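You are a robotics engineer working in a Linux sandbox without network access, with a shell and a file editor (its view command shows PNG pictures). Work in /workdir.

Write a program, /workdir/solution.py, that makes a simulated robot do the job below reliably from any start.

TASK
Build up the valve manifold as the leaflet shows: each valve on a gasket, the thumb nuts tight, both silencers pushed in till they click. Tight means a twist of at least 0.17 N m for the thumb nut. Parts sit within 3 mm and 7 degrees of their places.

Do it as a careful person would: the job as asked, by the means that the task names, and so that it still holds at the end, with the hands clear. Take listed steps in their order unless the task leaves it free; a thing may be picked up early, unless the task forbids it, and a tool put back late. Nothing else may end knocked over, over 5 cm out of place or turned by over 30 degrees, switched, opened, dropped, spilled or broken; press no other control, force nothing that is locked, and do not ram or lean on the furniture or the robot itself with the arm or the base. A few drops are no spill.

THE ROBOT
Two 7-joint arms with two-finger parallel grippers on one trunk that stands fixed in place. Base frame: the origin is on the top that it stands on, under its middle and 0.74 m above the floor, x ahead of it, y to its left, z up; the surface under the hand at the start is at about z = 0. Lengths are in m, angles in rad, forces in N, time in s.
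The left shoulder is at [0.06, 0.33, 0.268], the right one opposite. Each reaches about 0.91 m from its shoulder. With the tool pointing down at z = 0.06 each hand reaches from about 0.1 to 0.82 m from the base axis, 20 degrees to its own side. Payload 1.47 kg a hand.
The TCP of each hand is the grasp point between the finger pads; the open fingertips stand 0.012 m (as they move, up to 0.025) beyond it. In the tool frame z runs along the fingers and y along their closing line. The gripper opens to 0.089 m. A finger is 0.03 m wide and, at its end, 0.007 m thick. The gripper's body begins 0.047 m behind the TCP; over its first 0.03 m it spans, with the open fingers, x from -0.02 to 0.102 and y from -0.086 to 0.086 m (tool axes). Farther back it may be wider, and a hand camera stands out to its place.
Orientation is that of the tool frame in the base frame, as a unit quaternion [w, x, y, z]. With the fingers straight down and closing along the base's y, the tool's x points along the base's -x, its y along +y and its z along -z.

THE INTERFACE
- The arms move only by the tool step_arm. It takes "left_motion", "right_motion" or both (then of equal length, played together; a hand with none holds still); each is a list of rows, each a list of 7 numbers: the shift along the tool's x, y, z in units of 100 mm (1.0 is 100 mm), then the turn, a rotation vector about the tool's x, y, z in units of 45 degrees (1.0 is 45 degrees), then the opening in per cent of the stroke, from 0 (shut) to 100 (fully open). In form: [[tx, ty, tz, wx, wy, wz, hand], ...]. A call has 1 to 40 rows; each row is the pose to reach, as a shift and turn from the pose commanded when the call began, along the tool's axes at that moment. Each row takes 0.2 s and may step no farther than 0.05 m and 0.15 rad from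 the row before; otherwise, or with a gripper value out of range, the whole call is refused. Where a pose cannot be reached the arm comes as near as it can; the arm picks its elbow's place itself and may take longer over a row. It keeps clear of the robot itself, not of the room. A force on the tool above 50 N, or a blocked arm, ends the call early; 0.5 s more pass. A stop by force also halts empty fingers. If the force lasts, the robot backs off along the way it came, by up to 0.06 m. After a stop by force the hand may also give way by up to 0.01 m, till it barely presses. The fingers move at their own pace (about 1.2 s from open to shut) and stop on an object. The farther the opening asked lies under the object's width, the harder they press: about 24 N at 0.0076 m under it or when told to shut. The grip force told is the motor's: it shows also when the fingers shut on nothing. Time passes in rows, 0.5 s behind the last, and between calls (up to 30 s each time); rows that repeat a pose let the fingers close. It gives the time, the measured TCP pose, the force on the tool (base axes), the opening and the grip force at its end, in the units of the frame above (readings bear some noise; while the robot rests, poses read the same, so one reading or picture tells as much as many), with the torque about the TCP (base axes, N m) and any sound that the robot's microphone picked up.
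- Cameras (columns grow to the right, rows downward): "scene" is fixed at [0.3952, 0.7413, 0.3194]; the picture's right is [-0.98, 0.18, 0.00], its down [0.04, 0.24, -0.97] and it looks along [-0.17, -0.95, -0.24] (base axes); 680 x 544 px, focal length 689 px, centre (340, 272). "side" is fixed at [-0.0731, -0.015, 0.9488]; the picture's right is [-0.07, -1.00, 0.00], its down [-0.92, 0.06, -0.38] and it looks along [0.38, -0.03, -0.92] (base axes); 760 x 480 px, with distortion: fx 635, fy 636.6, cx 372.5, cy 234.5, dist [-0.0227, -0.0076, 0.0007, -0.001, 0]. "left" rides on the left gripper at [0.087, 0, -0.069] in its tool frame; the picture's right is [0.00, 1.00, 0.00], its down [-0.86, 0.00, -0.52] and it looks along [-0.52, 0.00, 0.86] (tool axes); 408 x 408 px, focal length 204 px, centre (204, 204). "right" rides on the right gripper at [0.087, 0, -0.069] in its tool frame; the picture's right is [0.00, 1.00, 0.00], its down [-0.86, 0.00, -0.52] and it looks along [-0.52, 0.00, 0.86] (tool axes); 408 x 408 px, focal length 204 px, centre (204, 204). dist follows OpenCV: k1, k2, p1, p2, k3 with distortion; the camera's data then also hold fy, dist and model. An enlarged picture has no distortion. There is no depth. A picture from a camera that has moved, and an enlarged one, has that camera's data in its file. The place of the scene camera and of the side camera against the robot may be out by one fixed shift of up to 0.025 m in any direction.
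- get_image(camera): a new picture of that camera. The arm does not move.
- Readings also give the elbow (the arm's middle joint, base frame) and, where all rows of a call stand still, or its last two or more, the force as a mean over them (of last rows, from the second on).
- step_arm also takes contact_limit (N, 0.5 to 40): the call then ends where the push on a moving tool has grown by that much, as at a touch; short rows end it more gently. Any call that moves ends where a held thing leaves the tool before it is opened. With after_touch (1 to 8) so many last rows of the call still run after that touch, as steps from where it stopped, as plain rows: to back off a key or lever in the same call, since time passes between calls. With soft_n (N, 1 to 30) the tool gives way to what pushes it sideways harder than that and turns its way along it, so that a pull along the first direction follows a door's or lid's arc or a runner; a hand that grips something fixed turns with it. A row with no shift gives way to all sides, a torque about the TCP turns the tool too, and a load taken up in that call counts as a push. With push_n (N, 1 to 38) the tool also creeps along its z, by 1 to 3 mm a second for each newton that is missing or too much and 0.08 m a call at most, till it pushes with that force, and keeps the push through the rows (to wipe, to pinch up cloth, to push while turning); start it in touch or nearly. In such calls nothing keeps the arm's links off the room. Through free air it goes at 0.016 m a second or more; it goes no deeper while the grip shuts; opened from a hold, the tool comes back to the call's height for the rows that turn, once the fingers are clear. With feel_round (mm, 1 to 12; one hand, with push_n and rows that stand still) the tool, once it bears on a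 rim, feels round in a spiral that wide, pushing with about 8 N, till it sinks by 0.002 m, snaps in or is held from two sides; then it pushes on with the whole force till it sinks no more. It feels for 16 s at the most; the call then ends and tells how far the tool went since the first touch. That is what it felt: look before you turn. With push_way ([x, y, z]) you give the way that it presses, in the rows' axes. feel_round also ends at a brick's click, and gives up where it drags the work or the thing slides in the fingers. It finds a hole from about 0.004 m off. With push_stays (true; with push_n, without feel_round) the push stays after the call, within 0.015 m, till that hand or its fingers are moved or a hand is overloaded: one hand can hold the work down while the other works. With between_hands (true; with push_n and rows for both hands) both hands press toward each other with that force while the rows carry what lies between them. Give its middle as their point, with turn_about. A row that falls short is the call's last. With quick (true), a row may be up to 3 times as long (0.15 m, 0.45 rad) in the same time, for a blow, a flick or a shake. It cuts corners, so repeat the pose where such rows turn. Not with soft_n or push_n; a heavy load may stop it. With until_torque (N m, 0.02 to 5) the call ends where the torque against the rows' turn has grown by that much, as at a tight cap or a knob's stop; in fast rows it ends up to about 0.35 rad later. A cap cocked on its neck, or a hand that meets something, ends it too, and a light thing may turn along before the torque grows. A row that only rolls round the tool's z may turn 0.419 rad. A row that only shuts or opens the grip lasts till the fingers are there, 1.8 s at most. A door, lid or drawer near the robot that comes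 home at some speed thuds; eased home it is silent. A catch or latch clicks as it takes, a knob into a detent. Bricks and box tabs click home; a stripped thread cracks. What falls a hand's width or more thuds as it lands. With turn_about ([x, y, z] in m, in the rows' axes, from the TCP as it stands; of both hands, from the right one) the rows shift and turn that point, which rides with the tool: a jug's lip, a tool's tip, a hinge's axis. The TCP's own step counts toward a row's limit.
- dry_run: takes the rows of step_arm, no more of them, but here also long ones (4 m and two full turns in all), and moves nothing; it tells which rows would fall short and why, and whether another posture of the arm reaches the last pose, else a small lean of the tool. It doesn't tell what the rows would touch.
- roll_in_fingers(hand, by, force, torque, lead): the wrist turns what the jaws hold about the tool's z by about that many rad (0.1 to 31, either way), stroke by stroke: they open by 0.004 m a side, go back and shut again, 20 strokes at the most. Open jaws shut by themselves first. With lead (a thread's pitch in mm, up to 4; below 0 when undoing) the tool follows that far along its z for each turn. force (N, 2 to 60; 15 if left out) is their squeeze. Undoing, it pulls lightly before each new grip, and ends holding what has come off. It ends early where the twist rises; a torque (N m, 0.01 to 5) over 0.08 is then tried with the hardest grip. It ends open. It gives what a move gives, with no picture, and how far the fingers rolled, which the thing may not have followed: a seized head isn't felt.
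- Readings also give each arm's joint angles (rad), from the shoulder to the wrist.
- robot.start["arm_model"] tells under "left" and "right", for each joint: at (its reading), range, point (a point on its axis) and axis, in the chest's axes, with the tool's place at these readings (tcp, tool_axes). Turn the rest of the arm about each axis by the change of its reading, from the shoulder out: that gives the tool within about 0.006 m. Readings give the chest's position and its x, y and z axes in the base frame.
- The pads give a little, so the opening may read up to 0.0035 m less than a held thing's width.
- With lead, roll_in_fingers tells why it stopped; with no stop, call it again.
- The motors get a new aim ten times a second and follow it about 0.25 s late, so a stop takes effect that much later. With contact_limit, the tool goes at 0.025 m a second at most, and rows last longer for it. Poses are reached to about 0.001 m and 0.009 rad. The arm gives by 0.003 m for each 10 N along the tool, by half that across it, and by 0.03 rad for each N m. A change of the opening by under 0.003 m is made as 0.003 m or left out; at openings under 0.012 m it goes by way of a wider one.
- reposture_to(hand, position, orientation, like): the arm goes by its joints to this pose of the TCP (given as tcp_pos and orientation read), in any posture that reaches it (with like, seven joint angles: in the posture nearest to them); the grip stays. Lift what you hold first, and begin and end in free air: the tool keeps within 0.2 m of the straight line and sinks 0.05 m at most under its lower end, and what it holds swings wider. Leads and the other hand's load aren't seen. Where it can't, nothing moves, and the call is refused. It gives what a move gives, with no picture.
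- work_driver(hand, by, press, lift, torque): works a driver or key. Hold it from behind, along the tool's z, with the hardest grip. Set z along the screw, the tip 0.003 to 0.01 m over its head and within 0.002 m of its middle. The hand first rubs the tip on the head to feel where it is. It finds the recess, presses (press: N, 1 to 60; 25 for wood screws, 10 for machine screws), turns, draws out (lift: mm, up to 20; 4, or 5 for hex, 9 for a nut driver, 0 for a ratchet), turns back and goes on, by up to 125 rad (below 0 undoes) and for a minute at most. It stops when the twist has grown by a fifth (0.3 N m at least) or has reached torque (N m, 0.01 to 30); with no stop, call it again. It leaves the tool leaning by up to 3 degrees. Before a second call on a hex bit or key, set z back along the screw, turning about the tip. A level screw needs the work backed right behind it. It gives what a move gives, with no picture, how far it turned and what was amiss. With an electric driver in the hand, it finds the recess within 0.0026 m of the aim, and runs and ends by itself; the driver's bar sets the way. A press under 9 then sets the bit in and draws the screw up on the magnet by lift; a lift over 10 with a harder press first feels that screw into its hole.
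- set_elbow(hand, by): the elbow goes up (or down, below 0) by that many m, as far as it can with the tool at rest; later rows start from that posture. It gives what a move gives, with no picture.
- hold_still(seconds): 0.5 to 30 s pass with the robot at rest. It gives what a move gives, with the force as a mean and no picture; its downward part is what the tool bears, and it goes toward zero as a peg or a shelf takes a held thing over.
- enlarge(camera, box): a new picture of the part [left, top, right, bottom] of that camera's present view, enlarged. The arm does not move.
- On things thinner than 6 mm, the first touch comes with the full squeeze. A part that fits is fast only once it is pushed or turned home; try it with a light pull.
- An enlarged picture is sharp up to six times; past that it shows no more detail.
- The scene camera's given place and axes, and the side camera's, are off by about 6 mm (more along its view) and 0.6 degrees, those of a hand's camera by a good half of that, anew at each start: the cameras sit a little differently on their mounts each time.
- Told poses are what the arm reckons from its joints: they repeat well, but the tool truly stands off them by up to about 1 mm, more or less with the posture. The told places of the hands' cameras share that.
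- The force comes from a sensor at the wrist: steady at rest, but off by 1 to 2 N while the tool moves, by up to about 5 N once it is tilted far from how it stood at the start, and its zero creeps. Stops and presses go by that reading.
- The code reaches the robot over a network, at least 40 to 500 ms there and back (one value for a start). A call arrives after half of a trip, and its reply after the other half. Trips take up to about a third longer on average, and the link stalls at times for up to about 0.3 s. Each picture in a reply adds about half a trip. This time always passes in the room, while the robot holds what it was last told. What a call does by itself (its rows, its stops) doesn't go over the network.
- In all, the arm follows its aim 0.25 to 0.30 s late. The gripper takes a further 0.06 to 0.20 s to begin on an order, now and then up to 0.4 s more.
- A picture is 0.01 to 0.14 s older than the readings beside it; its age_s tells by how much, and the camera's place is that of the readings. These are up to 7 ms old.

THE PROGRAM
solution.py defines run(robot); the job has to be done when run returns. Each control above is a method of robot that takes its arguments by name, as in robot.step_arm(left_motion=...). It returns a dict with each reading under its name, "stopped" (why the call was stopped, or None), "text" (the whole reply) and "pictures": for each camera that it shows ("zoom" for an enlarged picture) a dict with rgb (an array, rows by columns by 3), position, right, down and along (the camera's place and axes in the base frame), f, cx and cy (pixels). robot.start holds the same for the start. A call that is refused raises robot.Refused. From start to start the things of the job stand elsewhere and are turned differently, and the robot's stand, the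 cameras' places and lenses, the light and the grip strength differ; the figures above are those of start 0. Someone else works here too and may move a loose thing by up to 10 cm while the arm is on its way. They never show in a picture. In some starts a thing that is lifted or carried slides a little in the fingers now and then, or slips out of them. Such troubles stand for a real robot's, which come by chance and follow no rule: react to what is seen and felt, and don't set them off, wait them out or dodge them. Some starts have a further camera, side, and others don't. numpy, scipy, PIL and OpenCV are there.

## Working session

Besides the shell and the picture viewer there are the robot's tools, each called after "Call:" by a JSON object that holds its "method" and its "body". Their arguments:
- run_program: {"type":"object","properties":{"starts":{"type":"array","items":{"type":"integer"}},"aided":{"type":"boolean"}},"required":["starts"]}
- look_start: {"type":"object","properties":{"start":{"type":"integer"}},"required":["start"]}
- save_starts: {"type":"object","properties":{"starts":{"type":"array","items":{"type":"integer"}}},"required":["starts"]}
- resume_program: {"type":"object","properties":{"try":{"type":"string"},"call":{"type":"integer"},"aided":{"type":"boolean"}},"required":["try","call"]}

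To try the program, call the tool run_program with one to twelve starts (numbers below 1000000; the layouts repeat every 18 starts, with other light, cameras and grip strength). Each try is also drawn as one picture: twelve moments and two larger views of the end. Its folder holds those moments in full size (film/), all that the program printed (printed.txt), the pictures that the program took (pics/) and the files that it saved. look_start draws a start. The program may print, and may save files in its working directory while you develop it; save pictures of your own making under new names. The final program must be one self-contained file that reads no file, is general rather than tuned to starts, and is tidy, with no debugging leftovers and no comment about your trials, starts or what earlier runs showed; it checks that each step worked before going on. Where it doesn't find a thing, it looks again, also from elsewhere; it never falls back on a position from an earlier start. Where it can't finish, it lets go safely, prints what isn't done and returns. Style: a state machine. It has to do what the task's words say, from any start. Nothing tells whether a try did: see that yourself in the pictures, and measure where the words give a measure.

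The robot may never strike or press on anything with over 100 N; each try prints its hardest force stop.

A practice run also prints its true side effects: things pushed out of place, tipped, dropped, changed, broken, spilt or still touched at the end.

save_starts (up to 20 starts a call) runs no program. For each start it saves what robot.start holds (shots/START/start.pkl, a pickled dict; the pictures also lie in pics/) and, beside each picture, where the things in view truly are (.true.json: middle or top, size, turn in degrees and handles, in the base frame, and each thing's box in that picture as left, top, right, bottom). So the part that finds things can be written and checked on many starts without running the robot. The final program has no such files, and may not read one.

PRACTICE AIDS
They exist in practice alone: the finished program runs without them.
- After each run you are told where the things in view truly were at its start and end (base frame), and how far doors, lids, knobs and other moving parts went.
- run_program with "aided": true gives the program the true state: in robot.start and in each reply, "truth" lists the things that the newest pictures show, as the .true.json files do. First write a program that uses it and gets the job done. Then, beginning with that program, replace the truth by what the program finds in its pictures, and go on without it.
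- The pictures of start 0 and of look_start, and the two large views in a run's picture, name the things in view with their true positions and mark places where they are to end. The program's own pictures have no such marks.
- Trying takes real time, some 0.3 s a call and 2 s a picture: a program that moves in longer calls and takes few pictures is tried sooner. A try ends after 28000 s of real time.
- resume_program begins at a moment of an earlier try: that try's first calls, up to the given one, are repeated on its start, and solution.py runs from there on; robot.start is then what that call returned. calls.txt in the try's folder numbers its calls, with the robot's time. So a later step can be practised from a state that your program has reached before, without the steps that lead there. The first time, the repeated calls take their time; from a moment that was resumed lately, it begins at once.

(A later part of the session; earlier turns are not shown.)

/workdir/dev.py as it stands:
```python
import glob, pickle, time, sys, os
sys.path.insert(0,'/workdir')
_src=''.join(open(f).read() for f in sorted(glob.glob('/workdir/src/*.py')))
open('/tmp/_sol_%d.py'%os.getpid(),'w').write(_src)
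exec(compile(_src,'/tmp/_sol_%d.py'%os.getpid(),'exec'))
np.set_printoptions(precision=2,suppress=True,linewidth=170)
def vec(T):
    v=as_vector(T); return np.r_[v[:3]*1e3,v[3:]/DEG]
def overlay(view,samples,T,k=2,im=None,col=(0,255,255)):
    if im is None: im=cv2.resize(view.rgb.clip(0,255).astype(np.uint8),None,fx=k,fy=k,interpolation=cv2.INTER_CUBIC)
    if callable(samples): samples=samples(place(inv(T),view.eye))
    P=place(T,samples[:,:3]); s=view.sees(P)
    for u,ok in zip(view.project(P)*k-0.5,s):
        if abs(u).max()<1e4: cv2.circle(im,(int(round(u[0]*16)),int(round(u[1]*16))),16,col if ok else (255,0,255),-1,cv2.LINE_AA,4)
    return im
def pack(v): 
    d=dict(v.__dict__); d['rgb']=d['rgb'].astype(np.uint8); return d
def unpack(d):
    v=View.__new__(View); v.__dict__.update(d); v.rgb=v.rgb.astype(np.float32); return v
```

Call:
{"method": "run_program", "body": {"starts": [0,20,21,27], "aided": true}}

```text
start 0: the program ran to its end; ended at 855 s after 532 calls; force stops 0; side effects: none; picture: runs/021_start0/film.png
truly, at the start (base frame, m): valve gasket middle [0.268, 0.276, 0.019], turned -90.0 degrees; solenoid valve middle [0.367, 0.168, 0.019], turned -90.0 degrees; valve gasket middle [0.268, 0.222, 0.019], turned -90.0 degrees; solenoid valve middle [0.367, 0.276, 0.019], turned -90.0 degrees; valve gasket middle [0.268, 0.168, 0.019], turned -90.0 degrees; solenoid valve middle [0.367, 0.222, 0.019], turned -90.0 degrees; thumb nut middle [0.261, -0.252, 0.013], turned 91.0 degrees; thumb nut middle [0.287, -0.29, 0.013], turned -3.0 degrees; thumb nut middle [0.263, -0.36, 0.013], turned 91.0 degrees; silencer middle [0.331, -0.275, 0.033], turned 91.0 degrees; silencer middle [0.332, -0.335, 0.033], turned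 91.0 degrees; leaflet middle [0.538, -0.04, 0.133], turned -90.0 degrees; valve manifold middle [0.303, -0.04, 0.038], turned -90.0 degrees; grey valve tray middle [0.323, 0.222, 0.009], turned -90.0 degrees; yellow parts tray middle [0.297, -0.306, 0.011], turned -89.0 degrees
truly, at the end (base frame, m): valve gasket middle [0.303, 0.011, 0.034], turned -89.0 degrees; solenoid valve middle [0.315, 0.01, 0.05], turned -90.0 degrees; valve gasket middle [0.303, -0.039, 0.034], turned -89.0 degrees; solenoid valve middle [0.315, -0.04, 0.05], turned -90.0 degrees; valve gasket middle [0.304, -0.09, 0.035], turned -90.0 degrees; solenoid valve middle [0.314, -0.09, 0.05], turned -90.0 degrees; thumb nut middle [0.303, -0.04, 0.072], turned 98.0 degrees; thumb nut middle [0.303, -0.09, 0.072], turned 22.0 degrees; thumb nut middle [0.303, 0.01, 0.072], turned 85.0 degrees; silencer middle [0.303, -0.144, 0.044], turned 121.0 degrees; silencer middle [0.303, 0.064, 0.044], turned 155.0 degrees; orange t-shirt middle [0.302, 0.491, 0.04], its own corners (two of the hem, then the upper outer ends) [[0.346, 0.432, 0.006], [0.298, 0.468, 0.005], [0.308, 0.59, 0.005], [0.385, 0.452, 0.005]], the middle of its top edge [0.295, 0.516, 0.061], 17% lying open; blue t-shirt middle [0.302, -0.569, 0.04], its own corners (two of the hem, then the upper outer ends) [[0.347, -0.628, 0.006], [0.298, -0.592, 0.005], [0.309, -0.47, 0.005], [0.385, -0.608, 0.005]], the middle of its top edge [0.295, -0.544, 0.061], 17% lying open; shirt basket middle [0.3, 0.495, 0.025], turned -90.0 degrees; shirt basket middle [0.3, -0.565, 0.025], turned -90.0 degrees; yellow parts tray middle [0.297, -0.306, 0.011], turned -89.0 degrees
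The manifold is built.

start 20: the program ran to its end; ended at 1149 s after 644 calls; force stops 0; side effects: pressed on wallx- with the arm or base; picture: runs/021_start20/film.png
truly, at the start (base frame, m): valve gasket middle [0.268, 0.376, 0.019], turned -90.0 degrees; solenoid valve middle [0.367, 0.268, 0.019], turned -90.0 degrees; valve gasket middle [0.268, 0.322, 0.019], turned -90.0 degrees; solenoid valve middle [0.367, 0.376, 0.019], turned -90.0 degrees; valve gasket middle [0.268, 0.268, 0.019], turned -90.0 degrees; solenoid valve middle [0.367, 0.322, 0.019], turned -90.0 degrees; thumb nut middle [0.278, -0.146, 0.013], turned 162.0 degrees; thumb nut middle [0.254, -0.195, 0.013], turned 162.0 degrees; thumb nut middle [0.33, -0.257, 0.013], turned -64.0 degrees; silencer middle [0.354, -0.158, 0.013], turned -96.0 degrees; silencer middle [0.327, -0.208, 0.013], turned 15.0 degrees; leaflet middle [0.538, 0.06, 0.133], turned -90.0 degrees; grey valve tray middle [0.323, 0.322, 0.009], turned -90.0 degrees; valve manifold middle [0.303, 0.06, 0.038], turned -90.0 degrees; yellow parts tray middle [0.303, -0.202, 0.011], turned -90.0 degrees; orange t-shirt middle [0.301, 0.591, 0.04], its own corners (two of the hem, then the upper outer ends) [[0.346, 0.532, 0.006], [0.298, 0.568, 0.005], [0.308, 0.69, 0.005], [0.385, 0.552, 0.005]], the middle of its top edge [0.295, 0.616, 0.061], 17% lying open
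truly, at the end (base frame, m): valve gasket middle [0.303, 0.06, 0.034], turned -91.0 degrees; solenoid valve middle [0.314, 0.11, 0.05], turned -90.0 degrees; valve gasket middle [0.303, 0.11, 0.034], turned -90.0 degrees; solenoid valve middle [0.313, 0.06, 0.05], turned -91.0 degrees; valve gasket middle [0.303, 0.011, 0.034], turned -90.0 degrees; solenoid valve middle [0.313, 0.01, 0.05], turned -89.0 degrees; thumb nut middle [0.303, 0.11, 0.072], turned 162.0 degrees; thumb nut middle [0.303, 0.06, 0.072], turned -174.0 degrees; thumb nut middle [0.303, 0.01, 0.072], turned -96.0 degrees; silencer middle [0.355, -0.158, 0.013], turned 13.0 degrees; silencer middle [0.299, -0.236, 0.013], turned -180.0 degrees; blue t-shirt middle [0.302, -0.469, 0.04], its own corners (two of the hem, then the upper outer ends) [[0.347, -0.528, 0.006], [0.298, -0.492, 0.005], [0.309, -0.37, 0.005], [0.385, -0.508, 0.005]], the middle of its top edge [0.295, -0.444, 0.061], 17% lying open; shirt basket middle [0.3, -0.465, 0.025], turned -90.0 degrees; orange t-shirt middle [0.301, 0.591, 0.04], its own corners (two of the hem, then the upper outer ends) [[0.346, 0.532, 0.006], [0.298, 0.568, 0.005], [0.308, 0.69, 0.005], [0.385, 0.552, 0.005]], the middle of its top edge [0.295, 0.616, 0.061], 17% lying open; grey valve tray middle [0.323, 0.322, 0.009], turned -90.0 degrees; shirt basket middle [0.3, 0.595, 0.025], turned -90.0 degrees
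FIND: the right hand was stopped: stopped in row 11 (right hand): the arm was blocked (forearm on something outside); the commanded pose is now the measured one
CHECK: the right hand fell short of its pose
PICK: the right hand was stopped: stopped in row 3 (right hand): the arm was blocked (forearm on something outside); the commanded pose is now the measured one
RECOVER: the right hand was stopped: stopped in row 2 (right hand): the arm was blocked (forearm on something outside); the commanded pose is now the measured one
RECOVER: the right hand was stopped: stopped in row 2 (right hand): the arm was blocked (forearm on something outside); the commanded pose is now the measured one
RECOVER: the right hand was stopped: stopped in row 1 (right hand): the arm was blocked (forearm on something outside); the commanded pose is now the measured one
Not done: silencer in the left exhaust; silencer in the right exhaust

start 21: the program ran to its end; ended at 1178 s after 956 calls; force stops 0; side effects: none; picture: runs/021_start21/film.png
truly, at the start (base frame, m): valve gasket middle [0.201, 0.313, 0.019], turned -85.0 degrees; solenoid valve middle [0.309, 0.213, 0.019], turned -85.0 degrees; valve gasket middle [0.206, 0.259, 0.019], turned -85.0 degrees; solenoid valve middle [0.3, 0.321, 0.019], turned -85.0 degrees; valve gasket middle [0.21, 0.205, 0.019], turned -85.0 degrees; solenoid valve middle [0.304, 0.267, 0.019], turned -85.0 degrees; thumb nut middle [0.247, -0.201, 0.013], turned -31.0 degrees; thumb nut middle [0.219, -0.247, 0.013], turned 89.0 degrees; thumb nut middle [0.231, -0.294, 0.013], turned 116.0 degrees; silencer middle [0.263, -0.242, 0.013], turned 105.0 degrees; silencer middle [0.3, -0.262, 0.013], turned 116.0 degrees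; leaflet middle [0.488, 0.01, 0.133], turned -90.0 degrees; valve manifold middle [0.253, 0.01, 0.038], turned -90.0 degrees; yellow parts tray middle [0.254, -0.248, 0.011], turned -91.0 degrees; grey valve tray middle [0.26, 0.263, 0.009], turned -85.0 degrees; folded blue t-shirt middle [0.503, -0.483, 0.031], turned -89.0 degrees
truly, at the end (base frame, m): valve gasket middle [0.253, -0.04, 0.034], turned -90.0 degrees; solenoid valve middle [0.264, 0.06, 0.05], turned -90.0 degrees; valve gasket middle [0.253, 0.06, 0.034], turned -90.0 degrees; solenoid valve middle [0.263, 0.01, 0.05], turned -90.0 degrees; valve gasket middle [0.253, 0.01, 0.034], turned -91.0 degrees; solenoid valve middle [0.264, -0.04, 0.05], turned -90.0 degrees; thumb nut middle [0.253, 0.06, 0.072], turned -10.0 degrees; thumb nut middle [0.253, -0.04, 0.072], turned 94.0 degrees; thumb nut middle [0.253, 0.01, 0.072], turned 137.0 degrees; silencer middle [0.253, 0.114, 0.044], turned 103.0 degrees; silencer middle [0.253, -0.094, 0.044], turned -5.0 degrees; blue t-shirt middle [0.252, -0.519, 0.04], its own corners (two of the hem, then the upper outer ends) [[0.297, -0.578, 0.006], [0.248, -0.542, 0.005], [0.259, -0.42, 0.005], [0.335, -0.558, 0.005]], the middle of its top edge [0.245, -0.494, 0.061], 17% lying open; orange t-shirt middle [0.251, 0.541, 0.04], its own corners (two of the hem, then the upper outer ends) [[0.296, 0.482, 0.006], [0.248, 0.518, 0.005], [0.258, 0.64, 0.005], [0.335, 0.502, 0.005]], the middle of its top edge [0.245, 0.566, 0.061], 17% lying open; shirt basket middle [0.25, -0.515, 0.025], turned -90.0 degrees; shirt basket middle [0.25, 0.545, 0.025], turned -90.0 degrees; folded blue t-shirt middle [0.503, -0.483, 0.031], turned -89.0 degrees
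LOWER: the thumb nut doesn't sit in the fingers as it should
PICK: the fingers met something on their way down to the silencer
PICK: the fingers met something on their way down to the silencer
SET_ASIDE: the right arm reaches none of the poses that would do
SET_ASIDE: the right arm reaches none of the poses that would do
The manifold is built.

start 27: the program ran to its end; ended at 1085 s after 614 calls; force stops 0; side effects: none; picture: runs/021_start27/film.png
truly, at the start (base frame, m): valve gasket middle [0.268, 0.276, 0.019], turned -90.0 degrees; solenoid valve middle [0.367, 0.168, 0.019], turned -90.0 degrees; valve gasket middle [0.268, 0.222, 0.019], turned -90.0 degrees; solenoid valve middle [0.367, 0.276, 0.019], turned -90.0 degrees; valve gasket middle [0.268, 0.168, 0.019], turned -90.0 degrees; solenoid valve middle [0.367, 0.222, 0.019], turned -90.0 degrees; thumb nut middle [0.292, -0.258, 0.013], turned -151.0 degrees; thumb nut middle [0.268, -0.302, 0.013], turned 90.0 degrees; thumb nut middle [0.268, -0.356, 0.013], turned 90.0 degrees; silencer middle [0.338, -0.272, 0.033], turned 90.0 degrees; silencer middle [0.336, -0.313, 0.013], turned 25.0 degrees; leaflet middle [0.544, -0.083, 0.133], turned -89.0 degrees; yellow parts tray middle [0.303, -0.302, 0.011], turned -90.0 degrees; grey valve tray middle [0.323, 0.222, 0.009], turned -90.0 degrees; valve manifold middle [0.303, -0.04, 0.038], turned -90.0 degrees; folded blue t-shirt middle [0.553, -0.533, 0.031], turned -89.0 degrees
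truly, at the end (base frame, m): valve gasket middle [0.304, 0.01, 0.034], turned -89.0 degrees; solenoid valve middle [0.315, 0.011, 0.05], turned -90.0 degrees; valve gasket middle [0.304, -0.09, 0.035], turned -90.0 degrees; solenoid valve middle [0.314, -0.04, 0.05], turned -91.0 degrees; valve gasket middle [0.304, -0.039, 0.034], turned -91.0 degrees; solenoid valve middle [0.314, -0.09, 0.05], turned -90.0 degrees; thumb nut middle [0.303, -0.04, 0.072], turned -172.0 degrees; thumb nut middle [0.303, -0.09, 0.072], turned 124.0 degrees; thumb nut middle [0.303, 0.01, 0.072], turned 72.0 degrees; silencer middle [0.303, 0.064, 0.044], turned 138.0 degrees; silencer middle [0.303, -0.144, 0.044], turned -75.0 degrees; orange t-shirt middle [0.302, 0.491, 0.04], its own corners (two of the hem, then the upper outer ends) [[0.346, 0.432, 0.006], [0.298, 0.468, 0.005], [0.308, 0.59, 0.005], [0.385, 0.452, 0.005]], the middle of its top edge [0.295, 0.516, 0.061], 17% lying open; blue t-shirt middle [0.302, -0.569, 0.04], its own corners (two of the hem, then the upper outer ends) [[0.347, -0.628, 0.006], [0.298, -0.592, 0.005], [0.309, -0.47, 0.005], [0.385, -0.608, 0.005]], the middle of its top edge [0.295, -0.544, 0.061], 17% lying open; shirt basket middle [0.3, 0.495, 0.025], turned -90.0 degrees; shirt basket middle [0.3, -0.565, 0.025], turned -90.0 degrees; yellow parts tray middle [0.303, -0.302, 0.011], turned -90.0 degrees
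PICK: the left hand was stopped: stopped in row 4 (left hand): the held thing left the tool; the commanded pose is now the measured one
LOWER: the left hand fell short of its pose
CARRY: the right hand was stopped: stopped in row 5 (right hand): the held thing left the tool; the commanded pose is now the measured one
CHECK: the right hand fell short of its pose
The manifold is built.
```

```bash
cd /workdir; wc -l src/*.py; cat src/a_core.py
```

```text
  437 src/a_core.py
   79 src/b_manifold.py
  255 src/c_parts.py
  140 src/d_room.py
  430 src/e_job.py
 1341 total
"""Builds the valve manifold: gaskets, valves, thumb nuts, silencers.

Each hand calibrates its camera on the port pattern of the manifold. Parts are
found by colour and shape, measured by fitting edge models to enlarged
pictures (where they lie, in the fingers and in place), and seated by feel.
"""
import itertools
from dataclasses import dataclass, field
from enum import Enum, auto
from typing import Callable

import cv2
import numpy as np
from scipy.optimize import least_squares
from scipy.spatial.transform import Rotation

MM = 1e-3
DEG = np.pi / 180


class Trouble(Exception):
    """A step did not work out."""


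# ------------------------------------------------------------------ poses (4 x 4)

def pose(rotation=np.eye(3), position=(0, 0, 0)):
    T = np.eye(4)
    T[:3, :3], T[:3, 3] = rotation, position
    return T


def shift(x=0.0, y=0.0, z=0.0):
    return pose(position=(x, y, z))


def turn(x=0.0, y=0.0, z=0.0):
    return pose(Rotation.from_rotvec([x, y, z]).as_matrix())


def nudge(v):
    """The pose of a shift v[:3] and a rotation vector v[3:]."""
    return pose(Rotation.from_rotvec(v[3:6]).as_matrix(), v[:3])


def as_vector(T):
    return np.r_[T[:3, 3], Rotation.from_matrix(T[:3, :3]).as_rotvec()]


def inv(T):
    return pose(T[:3, :3].T, -T[:3, :3].T @ T[:3, 3])


def place(T, points):
    return np.asarray(points, float) @ T[:3, :3].T + T[:3, 3]


def heading(T):
    return np.arctan2(T[1, 0], T[0, 0])


def lean(T):
    """The angle between the pose's z axis and the vertical."""
    return np.arccos(np.clip(T[2, 2], -1, 1))


def wrap(angle):
    return (angle + np.pi) % (2 * np.pi) - np.pi


def unit(v):
    return v / (np.linalg.norm(v, axis=-1, keepdims=True) + 1e-12)


def flat(x, y, z, yaw=0.0):
    return shift(x, y, z) @ turn(z=yaw)


def raised(T, by):
    return shift(z=by) @ T


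DOWN = turn(y=np.pi)


def tool_pose(position, yaw=0.0, tilt=0.0):
    """Fingers down, looking along yaw; a tilt above 0 brings the camera over the fingers."""
    return flat(*position, yaw) @ DOWN @ turn(y=tilt)


# ------------------------------------------------------------------ the gripper

STROKE = 0.0889
FINGER_HALF_WIDTH = 15 * MM
LENS_F, LENS_SIZE = 204.3, 408
SHOULDER, WRIST_LENGTH = np.array([0.06, 0.33, 0.268]), 0.247
CLEAR_HEIGHT = 0.1  # above all that stands on the manifold and in the trays
PARKING = (0.3, 0.44, 0.28)
ELBOW_UP = [-0.43, -0.76, 0, 2.53, 0, 1.37, -2.0]  # the joints there; an elbow that swings out may meet the wall
LENS_MOUNT = pose(np.array([[0, -0.855, -0.5186], [1, 0, 0], [0, -0.5186, 0.855]]), (0.087, 0, -0.07))


def tool_yaw(T):
    return np.arctan2(-T[0, 1], T[1, 1])


def looking_at(point, distance, yaw, tilt):
    """The tool pose whose camera looks straight at the point."""
    T = tool_pose((0, 0, 0), yaw, tilt)
    return shift(*(point - place(T @ LENS_MOUNT, (0, 0, distance)))) @ T


def fingertip(opening):
    """How far the fingertips stand beyond the TCP; they swing on 55 mm links."""
    return np.sqrt(0.055 ** 2 - (0.0355 - (STROKE - opening) / 2) ** 2) - 0.030


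def gripper_boxes(opening):
    """Body and fingers as (low corner, high corner) in the tool frame."""
    inner, tip, half = opening / 2, fingertip(opening), FINGER_HALF_WIDTH
    boxes = [((-0.02, -0.086, -0.2), (0.045, 0.086, -0.047))]
    for side in (-1, 1):
        for thick, low, high in ((0.008, tip - 0.008, tip), (0.012, tip - 0.04, tip - 0.008), (0.04, -0.05, tip - 0.04)):
            y = sorted((side * inner, side * (inner + thick)))
            boxes.append(((-half, y[0], low), (half, y[1], high)))
    return boxes


CAMERA_AND_WRIST = [((0, -0.04, -0.15), (0.11, 0.04, -0.043)), ((-0.06, -0.06, -0.32), (0.06, 0.06, -0.1))]


def hull(opening):
    """The corners of everything that moves with the tool."""
    return np.array([corner for box in gripper_boxes(opening) + CAMERA_AND_WRIST for corner in itertools.product(*zip(*box))])


# ------------------------------------------------------------------ pictures

class View:
    """One picture of a hand camera, with the corrected place of that camera."""

    def __init__(self, picture, correction, tool, opening):
        self.rgb = picture["rgb"].astype(np.float32)
        self.f, self.centre = picture["f"], np.array([picture["cx"], picture["cy"]])
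        axes = Rotation.from_matrix(np.stack([picture["right"], picture["down"], picture["along"]], 1))
        self.told = pose(axes.as_matrix(), picture["position"])
        self.camera = self.told @ correction
        self.tool = tool
        self.screens = [(tool, box) for box in gripper_boxes(opening)]

    @property
    def eye(self):
        return self.camera[:3, 3]

    def depth(self, points):
        return (np.asarray(points) - self.eye) @ self.camera[:3, 2]

    def project(self, points):
        local = place(inv(self.camera), points)
        return self.centre + self.f * local[..., :2] / np.maximum(local[..., 2:], 1e-3)

    def on_level(self, pixels, z):
        """Where the rays of these pixels meet the level z."""
        xy = (np.asarray(pixels, float) - self.centre) / self.f
        rays = np.concatenate([xy, np.ones_like(xy[..., :1])], -1) @ self.camera[:3, :3].T
        return self.eye + rays * (z - self.eye[2]) / np.minimum(rays[..., 2:], -0.05)

    def sees(self, points, margin=0.5 * MM):
        """Which points are in the picture and not behind the gripper or another screen."""
        points = np.asarray(points, float)
        pixels = self.project(points)
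        seen = np.all((pixels > 2) & (pixels < np.array(self.rgb.shape[1::-1]) - 2), -1) & (self.depth(points) > 0.01)
        for frame, (low, high) in self.screens:
            eye = place(inv(frame), self.eye)
            ray = place(inv(frame), points) - eye + 1e-12
            a, b = (np.array(low) - margin - eye) / ray, (np.array(high) + margin - eye) / ray
            enter, leave = np.minimum(a, b).max(-1), np.maximum(a, b).min(-1)
            seen &= ~((enter < leave) & (enter < 1) & (leave > 0))
        return seen

    def at(self, pixels, image=None):
        """The values of the picture, or of an image of its size, at these pixels."""
        image = self.rgb if image is None else image
        grid = (np.asarray(pixels) - 0.5).astype(np.float32)
        rows = grid.reshape(-1, grid.shape[-2], 2)
        values = cv2.remap(image, rows[..., 0], rows[..., 1], cv2.INTER_LINEAR, borderMode=cv2.BORDER_REPLICATE)
        return values.reshape(grid.shape[:-1] + image.shape[2:])


class Hand:
    """One arm with its gripper and camera. Moves are given as poses in the base frame."""

    def __init__(self, robot, name, readings):
        self.robot, self.name, self.readings = robot, name, readings
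        self.side = 1 if name == "left" else -1
        self.correction = np.eye(4)   # of the camera's told place
        self.manifold = None          # as this hand's camera and joints measure it
        self.load = None              # the part in the fingers, with its pose in the tool frame
        self.opening = self.width
        self.aim, self.samples = self.tcp, 1

    def reading(self, what):
        return self.readings[f"{self.name}_{what}"]

    @property
    def tcp(self):
        w, x, y, z = self.reading("orientation")
        return pose(Rotation.from_quat([x, y, z, w]).as_matrix(), self.reading("tcp_pos"))

    @property
    def width(self):
        return self.reading("grip_width")

    @property
    def joints(self):
        return np.array(self.reading("joint angles"))

    def call(self, control, **arguments):
        try:
            reply = getattr(self.robot, control)(**arguments)
        except self.robot.Refused as refusal:
            raise Trouble(f"{control} was refused: {refusal}") from None
        self.readings.update({key: value for key, value in reply.items() if key != "pictures"})
        return reply

    def resync(self):
        """After a call that moves the commanded pose by itself, it is taken from the readings."""
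        self.aim, self.samples = self.tcp, 1

    def rows_to(self, targets, step, spin):
        """Rows along straight lines through the targets, as poses."""
        poses, last = [], self.aim
        for target in targets:
            way = as_vector(inv(last) @ target)
            count = int(max(np.linalg.norm(way[:3]) / step, np.linalg.norm(way[3:]) / spin) + 0.999)
            poses += [last @ nudge(way * (i + 1) / count) for i in range(count)]
            last = target
        return poses or [last]

    def row(self, target):
        way = as_vector(inv(self.aim) @ target)
        return [*(way[:3] * 10), *(way[3:] / (np.pi / 4)), float(np.clip(100 * self.opening / STROKE, 0, 100))]

    def play(self, poses, **options):
        """Plays the poses as rows. Gives the reply of the last call made."""
        for first in range(0, len(poses), 40):
            part = poses[first:first + 40]
            reply = self.call("step_arm", **{f"{self.name}_motion": [self.row(T) for T in part]}, **options)
            if reply["stopped"] or "push_n" in options or "soft_n" in options:
                self.resync()
                break
            self.aim = part[-1]
        return reply

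    def go(self, *targets, step=0.04, spin=0.14, settle=2):
        """Moves through free air."""
        poses = self.rows_to(targets, step, spin)
        reply = self.play(poses + poses[-1:] * settle)
        if reply["stopped"]:
            raise Trouble(f"the {self.name} hand was stopped: {reply['stopped']}")
        error = as_vector(inv(self.aim) @ self.tcp)
        if np.linalg.norm(error[:3]) > 6 * MM or np.linalg.norm(error[3:]) > 3 * DEG:
            self.resync()
            raise Trouble(f"the {self.name} hand fell short of its pose")
        if settle:  # The joints stop in small steps around the commanded pose, so the readings' mean tells it.
            self.samples = min(self.samples + 1, 6)
            self.aim = self.aim @ nudge(error / self.samples)

    def wrist(self, T):
        """Where the wrist is in this pose, seen from the shoulder."""
        return place(T, (0, 0, -WRIST_LENGTH)) - SHOULDER * (1, self.side, 1)

    def twist(self, T):
        """About where the last joint stands in this pose, with the elbow up."""
        x, y, _ = self.wrist(T)
        return wrap(self.side * (tool_yaw(T) - np.arctan2(y, x)) - np.pi)

    def route(self, target, start=None):
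        """Poses that lead up, across above all parts, and down to the target; the wrist turns the way its joint allows."""
        joint = self.joints[6] if start is None else self.twist(start)
        start = self.aim if start is None else start
        swing = wrap(tool_yaw(target) - tool_yaw(start))
        (x0, y0, _), (x1, y1, _) = self.wrist(start), self.wrist(target)
        joint += wrap(self.twist(start) - joint) + self.side * (swing - np.arctan2(y1, x1) + np.arctan2(y0, x0))
        if abs(joint) > np.pi + 0.1:
            swing -= self.side * np.sign(joint) * 2 * np.pi
        first = pose(start[:3, :3])
        tilt = as_vector(inv(first) @ turn(z=-swing) @ pose(target[:3, :3]))
        way = [shift(*((1 - s) * start[:3, 3] + s * target[:3, 3])) @ turn(z=s * swing) @ first @ nudge(s * tilt)
               for s in np.linspace(0, 1, int(max(abs(swing), np.linalg.norm(tilt)) / 0.7) + 2)]
        bulk = np.vstack([hull(self.opening)] + ([self.load.points] if self.load else []))
        return [raised(T, max(0.0, CLEAR_HEIGHT - place(T, bulk)[:, 2].min())) for T in way] + [target]

    def reaches(self, poses):
        rows = [self.row(T) for T in poses]
        return "fall short" not in self.call("dry_run", **{f"{self.name}_motion": rows})["text"]

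    def travel(self, target, settle=2):
        """Goes along the route. The elbow wanders as the wrist turns, so it is brought up again on the way."""
        route = self.route(target)
        while len(route) > 4:
            self.go(*route[:3], settle=0)
            self.mind_elbow()
            route = route[3:]
        self.go(*route, settle=settle)
        if self.mind_elbow():
            self.go(target, settle=settle)

    def mind_elbow(self):
        _, y, z = self.reading("elbow")
        astray = z < 0.5 or self.side * y > 0.4
        if astray:
            self.call("set_elbow", hand=self.name, by=0.3)
            self.resync()
        return astray

    def park(self):
        """Goes up and to the hand's own side, in the usual posture."""
        x, y, z = PARKING
        self.go(raised(self.aim, max(0.0, z - self.aim[2, 3])), settle=0)
        qx, qy, qz, qw = Rotation.from_matrix(tool_pose((0, 0, 0), self.side * np.pi / 2)[:3, :3]).as_quat()
        self.call("reposture_to", hand=self.name, position=[x, self.side * y, z], orientation=[qw, qx, qy, qz], like=ELBOW_UP)
        self.resync()

    def feel(self, target, force, step=2 * MM):
        """Moves toward the target until the push has grown by force. Tells whether it touched."""
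        return bool(self.play(self.rows_to([target], step, 0.05), contact_limit=force)["stopped"])

    def grip(self, opening):
        self.opening = opening
        self.play([self.aim])

    def force(self):
        return np.array(self.call("hold_still", seconds=0.5)[f"{self.name}_mean force"])

    def look(self, point=None, radius=None):
        """A picture of the hand's camera, enlarged to a ball around the point if one is given."""
        if point is None:
            picture = self.call("get_image", camera=self.name)["pictures"][self.name]
        else:
            x, y, z = place(inv(self.tcp @ LENS_MOUNT @ self.correction), point)
            z = max(z, 0.02)
            half = int(np.clip(LENS_F * radius * np.hypot(z, np.hypot(x, y)) / z ** 2, LENS_SIZE / 12, LENS_SIZE / 2))
            u, v = (int(np.clip(LENS_SIZE / 2 + LENS_F * c / z, half, LENS_SIZE - half)) for c in (x, y))
            picture = self.call("enlarge", camera=self.name, box=[u - half, v - half, u + half, v + half])["pictures"]["zoom"]
        return View(picture, self.correction, self.tcp, self.width)


# ------------------------------------------------------------------ edge models

def edges(points, along, across, sign):
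    """Edge samples as rows: point, direction of the edge, way to its dark side, 1 if that side is known."""
    points = np.asarray(points, float)
    return np.c_[points, np.broadcast_to(along, points.shape), np.broadcast_to(across, points.shape), np.full(len(points), sign)]


def ring(x, y, z, radius, dark=None, count=16, arc=(0, 2 * np.pi)):
    """A level circle, in mm; dark is "in", "out" or None."""
    a = arc[0] + (np.arange(count) + 0.5) / count * (arc[1] - arc[0])
    out = np.c_[np.cos(a), np.sin(a), np.zeros(count)]
    return edges((np.array([x, y, z]) + radius * out) * MM, np.cross([0, 0, 1], out), -out if dark == "in" else out, dark is not None)


def line(start, end, dark=(0, 0, 0), spacing=2.5):
    """A straight edge, in mm; dark is the way to its dark side."""
    start, end = np.array(start, float), np.array(end, float)
    count = max(2, int(np.linalg.norm(end - start) / spacing))
    points = start + (end - start) * ((np.arange(count) + 0.5) / count)[:, None]
    return edges(points * MM, unit(end - start), dark, any(dark))


def frame(x0, x1, y, z, dark=1):
    """A level rectangle, in mm, dark outside (1), inside (-1) or either (0)."""
    return np.vstack([line((x0, -y, z), (x1, -y, z), (0, -dark, 0)), line((x0, y, z), (x1, y, z), (0, dark, 0)),
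                      line((x0, -y, z), (x0, y, z), (-dark, 0, 0)), line((x1, -y, z), (x1, y, z), (dark, 0, 0))])


def find_edges(view, channel, samples, T, reach):
    """Seeks each visible sample's edge across its image. Gives samples, normals, pixels found and contrasts."""
    samples = samples[view.sees(place(T, samples[:, :3]))]
    if not len(samples):
        return samples, np.zeros((0, 2)), np.zeros((0, 2)), np.zeros(0)
    points = place(T, samples[:, :3])
    pixels = view.project(points)
    along = unit(view.project(points + 1e-4 * samples[:, 3:6] @ T[:3, :3].T) - pixels)
    across = view.project(points + 1e-4 * samples[:, 6:9] @ T[:3, :3].T) - pixels
    normals = along[:, ::-1] * [1, -1]
    normals *= np.where(np.sum(normals * across, 1) < 0, -1, 1)[:, None]
    span = max(reach * view.f / np.median(view.depth(points)), 2.5)
    offsets = np.linspace(-span, span, 25)
    gap = max(1.0, span / 12)
    smooth = cv2.GaussianBlur(view.rgb, (0, 0), 0.8 * gap)
    probes = pixels[:, None] + offsets[:, None] * normals[:, None]
    drop = sum(view.at(probes - gap * normals[:, None] + k * along[:, None], smooth)
               - view.at(probes + gap * normals[:, None] + k * along[:, None], smooth) for k in (-1.5, 0, 1.5)) / 3
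    strength = np.where(samples[:, 9:] > 0, drop @ channel, np.linalg.norm(drop, axis=2) / np.sqrt(3))
    peak = (strength[:, 1:-1] >= strength[:, :-2]) & (strength[:, 1:-1] > strength[:, 2:])
    best = 1 + np.argmax(np.where(peak, strength[:, 1:-1], 0) * (1 - 0.6 * (offsets[1:-1] / span) ** 2), 1)
    rows = np.arange(len(best))
    before, top, after = (strength[rows, best + k] for k in (-1, 0, 1))
    fine = np.clip(0.5 * (before - after) / np.minimum(before - 2 * top + after, -1e-6), -0.5, 0.5)
    found = pixels + (offsets[best] + fine * (offsets[1] - offsets[0]))[:, None] * normals
    return samples, normals, found, np.where(peak[rows, best - 1], top, 0)


def fit_edges(views, model, channel, guess, slack, reaches=(3, 2, 1, 0.6), faint=3.0):
    """Moves the guessed pose until the model's edges lie on those in the views.

    model gives the edge samples for an eye in the part's frame. slack is how far the guess may be
    out, along (mm) and about (degrees) the part's axes. Gives the pose and the share of edges found.
    """
    slack = np.array(slack) * np.repeat([MM, DEG], 3) + 1e-7
    v = np.zeros(6)

    def misses(v, matches):
        T = guess @ nudge(v)
        return np.concatenate([np.sum((view.project(place(T, s[:, :3])) - found) * normals, 1)
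                               * view.depth(place(T, s[:, :3])) / view.f for view, (s, normals, found, _) in matches])

    for reach in reaches:
        T = guess @ nudge(v)
        matches = [(view, find_edges(view, channel, model(place(inv(T), view.eye)), T, reach * MM)) for view in views]
        contrast = np.concatenate([match[3] for _, match in matches])
        if np.sum(contrast > faint) < 10:
            return T, 0.0
        trust = np.clip(contrast / faint - 0.7, 0, 1)
        for width in np.array([0.6, 0.3, 0.2, 0.2]) * reach * MM:
            miss = misses(v, matches)
            slopes = np.stack([(misses(v + 1e-5 * e, matches) - miss) / 1e-5 for e in np.eye(6)], 1)
            weights = trust / (1 + (miss / width) ** 2) ** 2 / (2 * width) ** 2
            v = v - np.linalg.solve(slopes.T @ (weights[:, None] * slopes) + np.diag(slack ** -2),
                                    slopes.T @ (weights * miss) + v / slack ** 2)
    pixel = np.concatenate([view.depth(place(T, match[0][:, :3])) / view.f for view, match in matches])
    return guess @ nudge(v), float(np.mean((contrast > faint) & (np.abs(misses(v, matches)) < 0.3 * MM + 0.5 * pixel)))


GREY = np.full(3, 1 / 3)
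```

```bash
cd /workdir; cat src/d_room.py; cat harness.py; cat elb.py
```

```text
# ------------------------------------------------------------------ room to move

TRAY_POINTS = np.vstack([frame(-x, x, y, 12)[:, :3] for x, y in ((74.5, 92), (72, 89.5))]
                        + [ring(35, y, z, r)[:, :3] for y in (-30, 30) for z in (14, 22) for r in (4, 8)]
                        + [ring(-35, y, 11, 2, count=4)[:, :3] for y in (-54, 0, 54)])
MANIFOLD_POINTS = np.vstack([slab(-50, 50, -132, 132, 0, 6), grid((-3, 3), np.add.outer(STATIONS, (-3, 3)).ravel(), range(6, 43, 6))])
ROBOT_POINTS = np.vstack([ring(x, y, z, radius, count=36)[:, :3] for z in range(10, 250, 15)
                          for x, y, radius in ((60, 330, 70), (60, -330, 70), (20, 0, 70))])


class Room:
    """What is known to stand where, as points that a hand has to keep off."""

    def __init__(self, manifold):
        self.manifold, self.tray = manifold, None
        self.loose, self.built = [], []
        leaflet = slab(0, 193, -260, 260, 0, 10) @ np.array([[1, 0, 1.4], [0, 1, 0], [0, 0, 0]]) + (0.135, 0, 0)
        beyond_trays = [slab(-150, 350, *sorted((side * near, side * far)), z, 15)
                        for side in (-1, 1) for near, far, z in ((390, 430, 50), (430, 620, 120))]
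        wall = grid(range(-150, 350, 20), [-620], range(120, 400, 20))
        self.fixed = np.vstack([place(manifold, MANIFOLD_POINTS), ROBOT_POINTS,
                                np.vstack([leaflet, wall, *beyond_trays]) + manifold[:3, 3] * (1, 1, 0)])

    def obstacles(self, but=None):
        tray = [] if self.tray is None else [place(self.tray, TRAY_POINTS)]
        return np.vstack([self.fixed, *tray] + [part.points for part in self.loose + self.built if part is not but])

    def floor(self, xy):
        """By how much a part at these places would rest higher than in a tray."""
        x, y = (xy - self.manifold[:2, 3]).T
        heights = np.where((np.abs(x) < 0.04) & (np.abs(y) < 0.12), MANIFOLD_TOP - TRAY_FLOOR, 0)
        for part in self.built:
            if part.kind in VALVES.values():
                x, y = (xy - part.pose[:2, 3]).T
                heights[(np.abs(x - 0.011) < 0.043) & (np.abs(y) < 0.02)] = part.pose[2, 3] + VALVE_HEIGHT - TRAY_FLOOR
        return heights

    def is_built_in(self, part):
        return any(other.kind is part.kind and np.linalg.norm((other.middle - part.middle)[:2]) < 12 * MM for other in self.built)


def gap_cost(gap):
    """Nothing for a gap of 5 mm, a little for a narrower one and a lot for an overlap."""
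    return 3 * max(0.0, 1 - gap / (5 * MM)) + 10 * max(0.0, 0.5 - gap / MM)


def crowding(tool, opening, obstacles):
    """The cost of how near the hand comes to the obstacles in this pose."""
    local = place(inv(tool), obstacles)
    local = local[np.all((local > (-0.07, -0.1, -0.33)) & (local < (0.12, 0.1, 0.035)), 1)]
    gaps = []
    for low, high in gripper_boxes(opening) + CAMERA_AND_WRIST:
        beyond = np.maximum(low - local, local - high)
        gap = np.linalg.norm(np.maximum(beyond, 0), axis=1) + np.minimum(beyond.max(1), 0)
        gaps.append(gap.min(initial=1) - (4 * MM if high[2] < -0.03 else 0))
    return gap_cost(min(gaps))


def strain(hand, tool):
    """The cost of how near this pose is to the limits of the arm."""
    wrist, twist = hand.wrist(tool), abs(hand.twist(tool))
    limits = [(0.2 - np.linalg.norm(wrist[:2])) / 0.004, (np.linalg.norm(wrist) - 0.58) / 0.015, (twist - 2.4) / 0.2]
    return np.maximum(limits, 0).sum() + twist / 6


def first_in_reach(hand, options, way):
    """Of (cost, option) pairs, the cheapest option whose way the arm can go."""
    for _, option in sorted(options, key=lambda pair: pair[0])[:60]:
        if hand.reaches(way(option)):
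            return option
    raise Trouble(f"the {hand.name} arm reaches none of the poses that would do")


# ------------------------------------------------------------------ grasps

ALL_YAWS = np.arange(0, 360, 15) * DEG
SLANT = 55 * DEG  # a lying silencer is gripped with this tilt, so that the hand can stand it up


@dataclass(eq=False)
class Grasp:
    """The pads close on point, over width, and reach by depth below it; they come down with gap on either side."""
    part: Part
    point: np.ndarray
    depth: float
    yaw: float
    tilt: float
    width: float
    gap: float = 4 * MM

    @property
    def opening(self):
        return self.width + 2 * self.gap

    @property
    def tool(self):
        sine, cosine = abs(np.sin(self.tilt)), np.cos(self.tilt)
        along_tip = min(self.depth / (sine + 1e-9), 2 * FINGER_HALF_WIDTH)
        up_the_sides = (2 * self.depth - along_tip * sine) / cosine
        middle = (-np.copysign(FINGER_HALF_WIDTH - along_tip / 2, self.tilt), 0, fingertip(self.width) - up_the_sides / 2)
        return tool_pose(self.point, self.yaw, self.tilt) @ shift(*np.negative(middle))


def slanted_grasp(part, height=38):
    axis = part.pose[:3, 2]
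    return Grasp(part, place(part.pose, (0, 0, height * MM)), 6.5 * MM, np.arctan2(axis[1], axis[0]), SLANT, 15 * MM)


def grasps(part):
    """The ways to grip the part, as (cost, grasp)."""
    kind, T = part.kind, part.pose
    if kind is LYING_SILENCER:
        yaw = slanted_grasp(part).yaw
        for height in (30, 34, 38, 42):
            yield abs(height - 38) / 20, slanted_grasp(part, height)
        for flip, depth, gap in itertools.product((0, np.pi), (6, 3.5), (4, 2.5)):
            cost = 2.5 + (6 - depth) / 4 + (4 - gap) / 2
            for height in range(10, 59, 4):
                yield cost + abs(height - 34) / 20, Grasp(part, place(T, (0, 0, height * MM)), depth * MM, yaw + flip, 0, 15 * MM, gap * MM)
            yield cost + 3, Grasp(part, place(T, (0, 0, 25.5 * MM)), depth * MM, yaw + flip + np.pi / 2, 0, 51 * MM, gap * MM)
        return
    if kind.is_round:
        yaws, gaps = ALL_YAWS, (4, 2.5)
        height, depths = (11.5, (6.5, 3.5)) if kind is NUT else (41, (11,))
    else:
        yaws, gaps = heading(T) + np.array([0, np.pi]), (6, 3)
        height, depths = (1.5, (4.5,)) if kind is GASKET else (18, (10,))
    for yaw, tilt, depth, gap in itertools.product(yaws, (0, 12, 24, 35, -12, -24), depths, gaps):
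        yield (abs(tilt) / 10 + (depths[0] - depth) / 3 + (gaps[0] - gap) / 2,
               Grasp(part, place(T, (0, 0, height * MM)), depth * MM, yaw, tilt * DEG, kind.width, gap * MM))


def squared(part):
    """The part, given in the tool frame; a round one is turned about its axis until its y is the fingers' closing line."""
    if not part.kind.is_round:
        return part
    x, y, _ = part.pose[1, :3]
    return Part(part.kind, part.pose @ turn(z=np.arctan2(-x, y)))
# development harness: logs, keeps views, saves the job at each state so that a try can be resumed
import sys; sys.path.insert(0,'/workdir')
import dev
from dev import *
import json, traceback, copy
OUT=open('o.txt','a'); LOG=[]; EL=[]
def P(*a): print(*a,file=OUT,flush=True)
dev.P=P
def things(r):
    T=r.get('truth')
    return [] if T is None else T['things'] if isinstance(T,dict) else T
class Wrap:
    def __init__(s,robot,n=0): s.r=robot; s.start=robot.start; s.Refused=robot.Refused; s.n=n; s.t=0; s.truth=[]
    def __getstate__(s): return {}
    def __getattr__(s,name):
        if name.startswith('__'): raise AttributeError(name)
        f=getattr(s.r,name)
        def call(**k):
            try: r=f(**k)
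            except s.Refused as e: P('   REFUSED',name,e); raise
            s.n+=1; s.t=r.get('time_s',s.t)
            if r.get('pictures') : s.truth=things(r)
            opts={a:(np.round(b,2).tolist() if isinstance(b,list) else b) for a,b in k.items() if not a.endswith('motion')}
            if name=='dry_run':
                if 'fall short' in r['text']: P('     dry:',r['text'][20:150])
            elif name=='step_arm':
                h='left' if 'left_motion' in k else 'right'
                extra=[f'{a}={b}' for a,b in r.items() if not a.startswith(('left_','right_','chest')) and 'joints allow' not in a and not a.startswith('stopped in') and a not in('time_s','pictures','truth','text','stopped')]
                EL.append((s.n,h,r[h+'_tcp_pos'],r[h+'_elbow'],r[h+'_joint angles'],CUR.get('state')))
                if opts or r['stopped'] or extra:
                    P(f'   #{s.n} {s.t:.0f}s',opts,len(k[h+'_motion']),'|',r['stopped'] and r['stopped'].split(';')[0].replace('stopped in ','').replace('the force on the tool changed by as much as was asked','TOUCH').replace('the torque grew by the amount asked','TORQUE').replace(f' ({h} hand)',''),'|',np.round(np.array(r[h+'_tcp_pos'])*1e3,1),'F',r[h+'_wrist_force'],'T',r[h+'_ft_torque'],'w',r[h+'_grip_width'],r[h+'_grasp_force'],'q7',r[h+'_joint angles'][6],*extra)
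            return r
        return call
CUR={}
_fit=dev.fit_edges
def fit_logged(views,model,channel,guess,slack,**k):
    T,share=_fit(views,model,channel,guess,slack,**k)
    caller=sys._getframe(1); names=[]
    while caller and len(names)<6: names.append(caller.f_code.co_name); caller=caller.f_back
    if 'survey' not in names:
        who=[n for n in names if n in('confirm','follow_load','check','pick','inspect','line_up')]
        P(f'   fit {who[:1]} v{len(LOG)-1} share {share:.2f} moved',vec(inv(guess)@T),'at',vec(T)[:3])
        LOG[-1].setdefault('fits',[]).append((model.__name__,T,share,guess))
    return T,share
dev.fit_edges=fit_logged
_look=Hand.look
def look_logged(self,*a):
    v=_look(self,*a); LOG.append(dict(tag=CUR.get('state'),view=pack(v),hand=self.name,n=self.robot.n,truth=self.robot.truth))
    if len(a)==2 and a[1]<0.061:
        near=[(t['name'],t['centre'],t.get('yaw'),t.get('tilt')) for t in self.robot.truth if np.linalg.norm(np.array(t['centre'])-a[0])<0.03 and 'manifold' not in t['name'] and 'tray' not in t['name']]
        if near: P('   truth',*near)
    return v
Hand.look=look_logged
dev.print=lambda *a:(P('PRINT',*a),print(*a))
def slim(job):
    return job
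def patch_states(w):
    for st in State:
        name=st.name.lower()
        if not hasattr(Job,name): continue
        def make(f,st):
            def g(self):
                CUR['state']=st.name
                extra=self.steps[0].title if self.steps else ''
                P(f'{st.name} #{w.n} {w.t:.0f}s {extra}')
                if st.name in('NEXT_STEP','FIND','SCREW_DOWN','TIGHTEN','CARRY','PICK','CHECK','PLUG_IN','LOWER'): save(self,st,w.n)
                out=f(self)
                if st.name=='CALIBRATE':
                    for h in self.hands: P('  ',h.name,vec(h.correction),vec(h.manifold))
                if st.name=='FIND': P('   loose',[(p.kind.name[:3],vec(p.pose)[:3].round().tolist()) for p in self.room.loose])
                if st.name=='PICK':
                    g=self.grasp; P('   grasp',g.point*1e3,'depth',g.depth,'yaw',round(g.yaw/DEG),'tilt',round(g.tilt/DEG),'gap',g.gap,'width',self.hand.width,self.hand.reading('grasp_force'),'held',vec(self.hand.load.pose))
                if st.name=='CARRY': P('   yaw',round(tool_yaw(self.hand.aim)/DEG),self.hand.joints)
                return out
            return g
        setattr(Job,name,make(getattr(Job,name),st))
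class Pk(pickle.Pickler):
    def persistent_id(s,o):
        if isinstance(o,Kind): return KINDS.index(o)
        if isinstance(o,View) and s.drop or isinstance(o,Wrap): return -1
class Un(pickle.Unpickler):
    def persistent_load(s,i): return KINDS[i] if i>=0 else None
def save(job,st,n):
    os.makedirs('states',exist_ok=True)
    with open(f'states/{n}.pkl','wb') as f:
        p=Pk(f); p.drop=True; p.dump((job,st.name))
def main(robot,resume=None,tweak=None):
    t0=time.time()
    if resume:
        job,st=Un(open(f'/workdir/runs/{resume[0]}/states/{resume[1]}.pkl','rb')).load(); st=State[st]
        w=Wrap(robot,resume[1])
        for h in job.hands: h.robot=w
    else:
        w=Wrap(robot); job=Job(w); st=State.GET_READY
    if tweak: st=tweak(job,w) or st
    patch_states(w)
    try: job.run(st)
    except BaseException: P(traceback.format_exc()); raise
    finally:
        P('END',w.t,time.time()-t0); pickle.dump(LOG,open('log.pkl','wb')); pickle.dump(EL,open('elbow.pkl','wb'))
import pickle,sys,numpy as np
for d in sys.argv[1:]:
    E=pickle.load(open(d+'/elbow.pkl','rb'))
    for h,sg in(('right',-1),('left',1)):
        best={}
        for n,hh,p,e,q,st in E:
            if hh==h and (st not in best or sg*e[1]>sg*best[st][2][1]): best[st]=(n,np.round(p,2).tolist(),np.round(e,2).tolist(),round(q[6],1))
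        print(d,h,*[f'{k}:{v[0]} y{v[2][1]} z{v[2][2]} q7={v[3]};' for k,v in best.items()])
```

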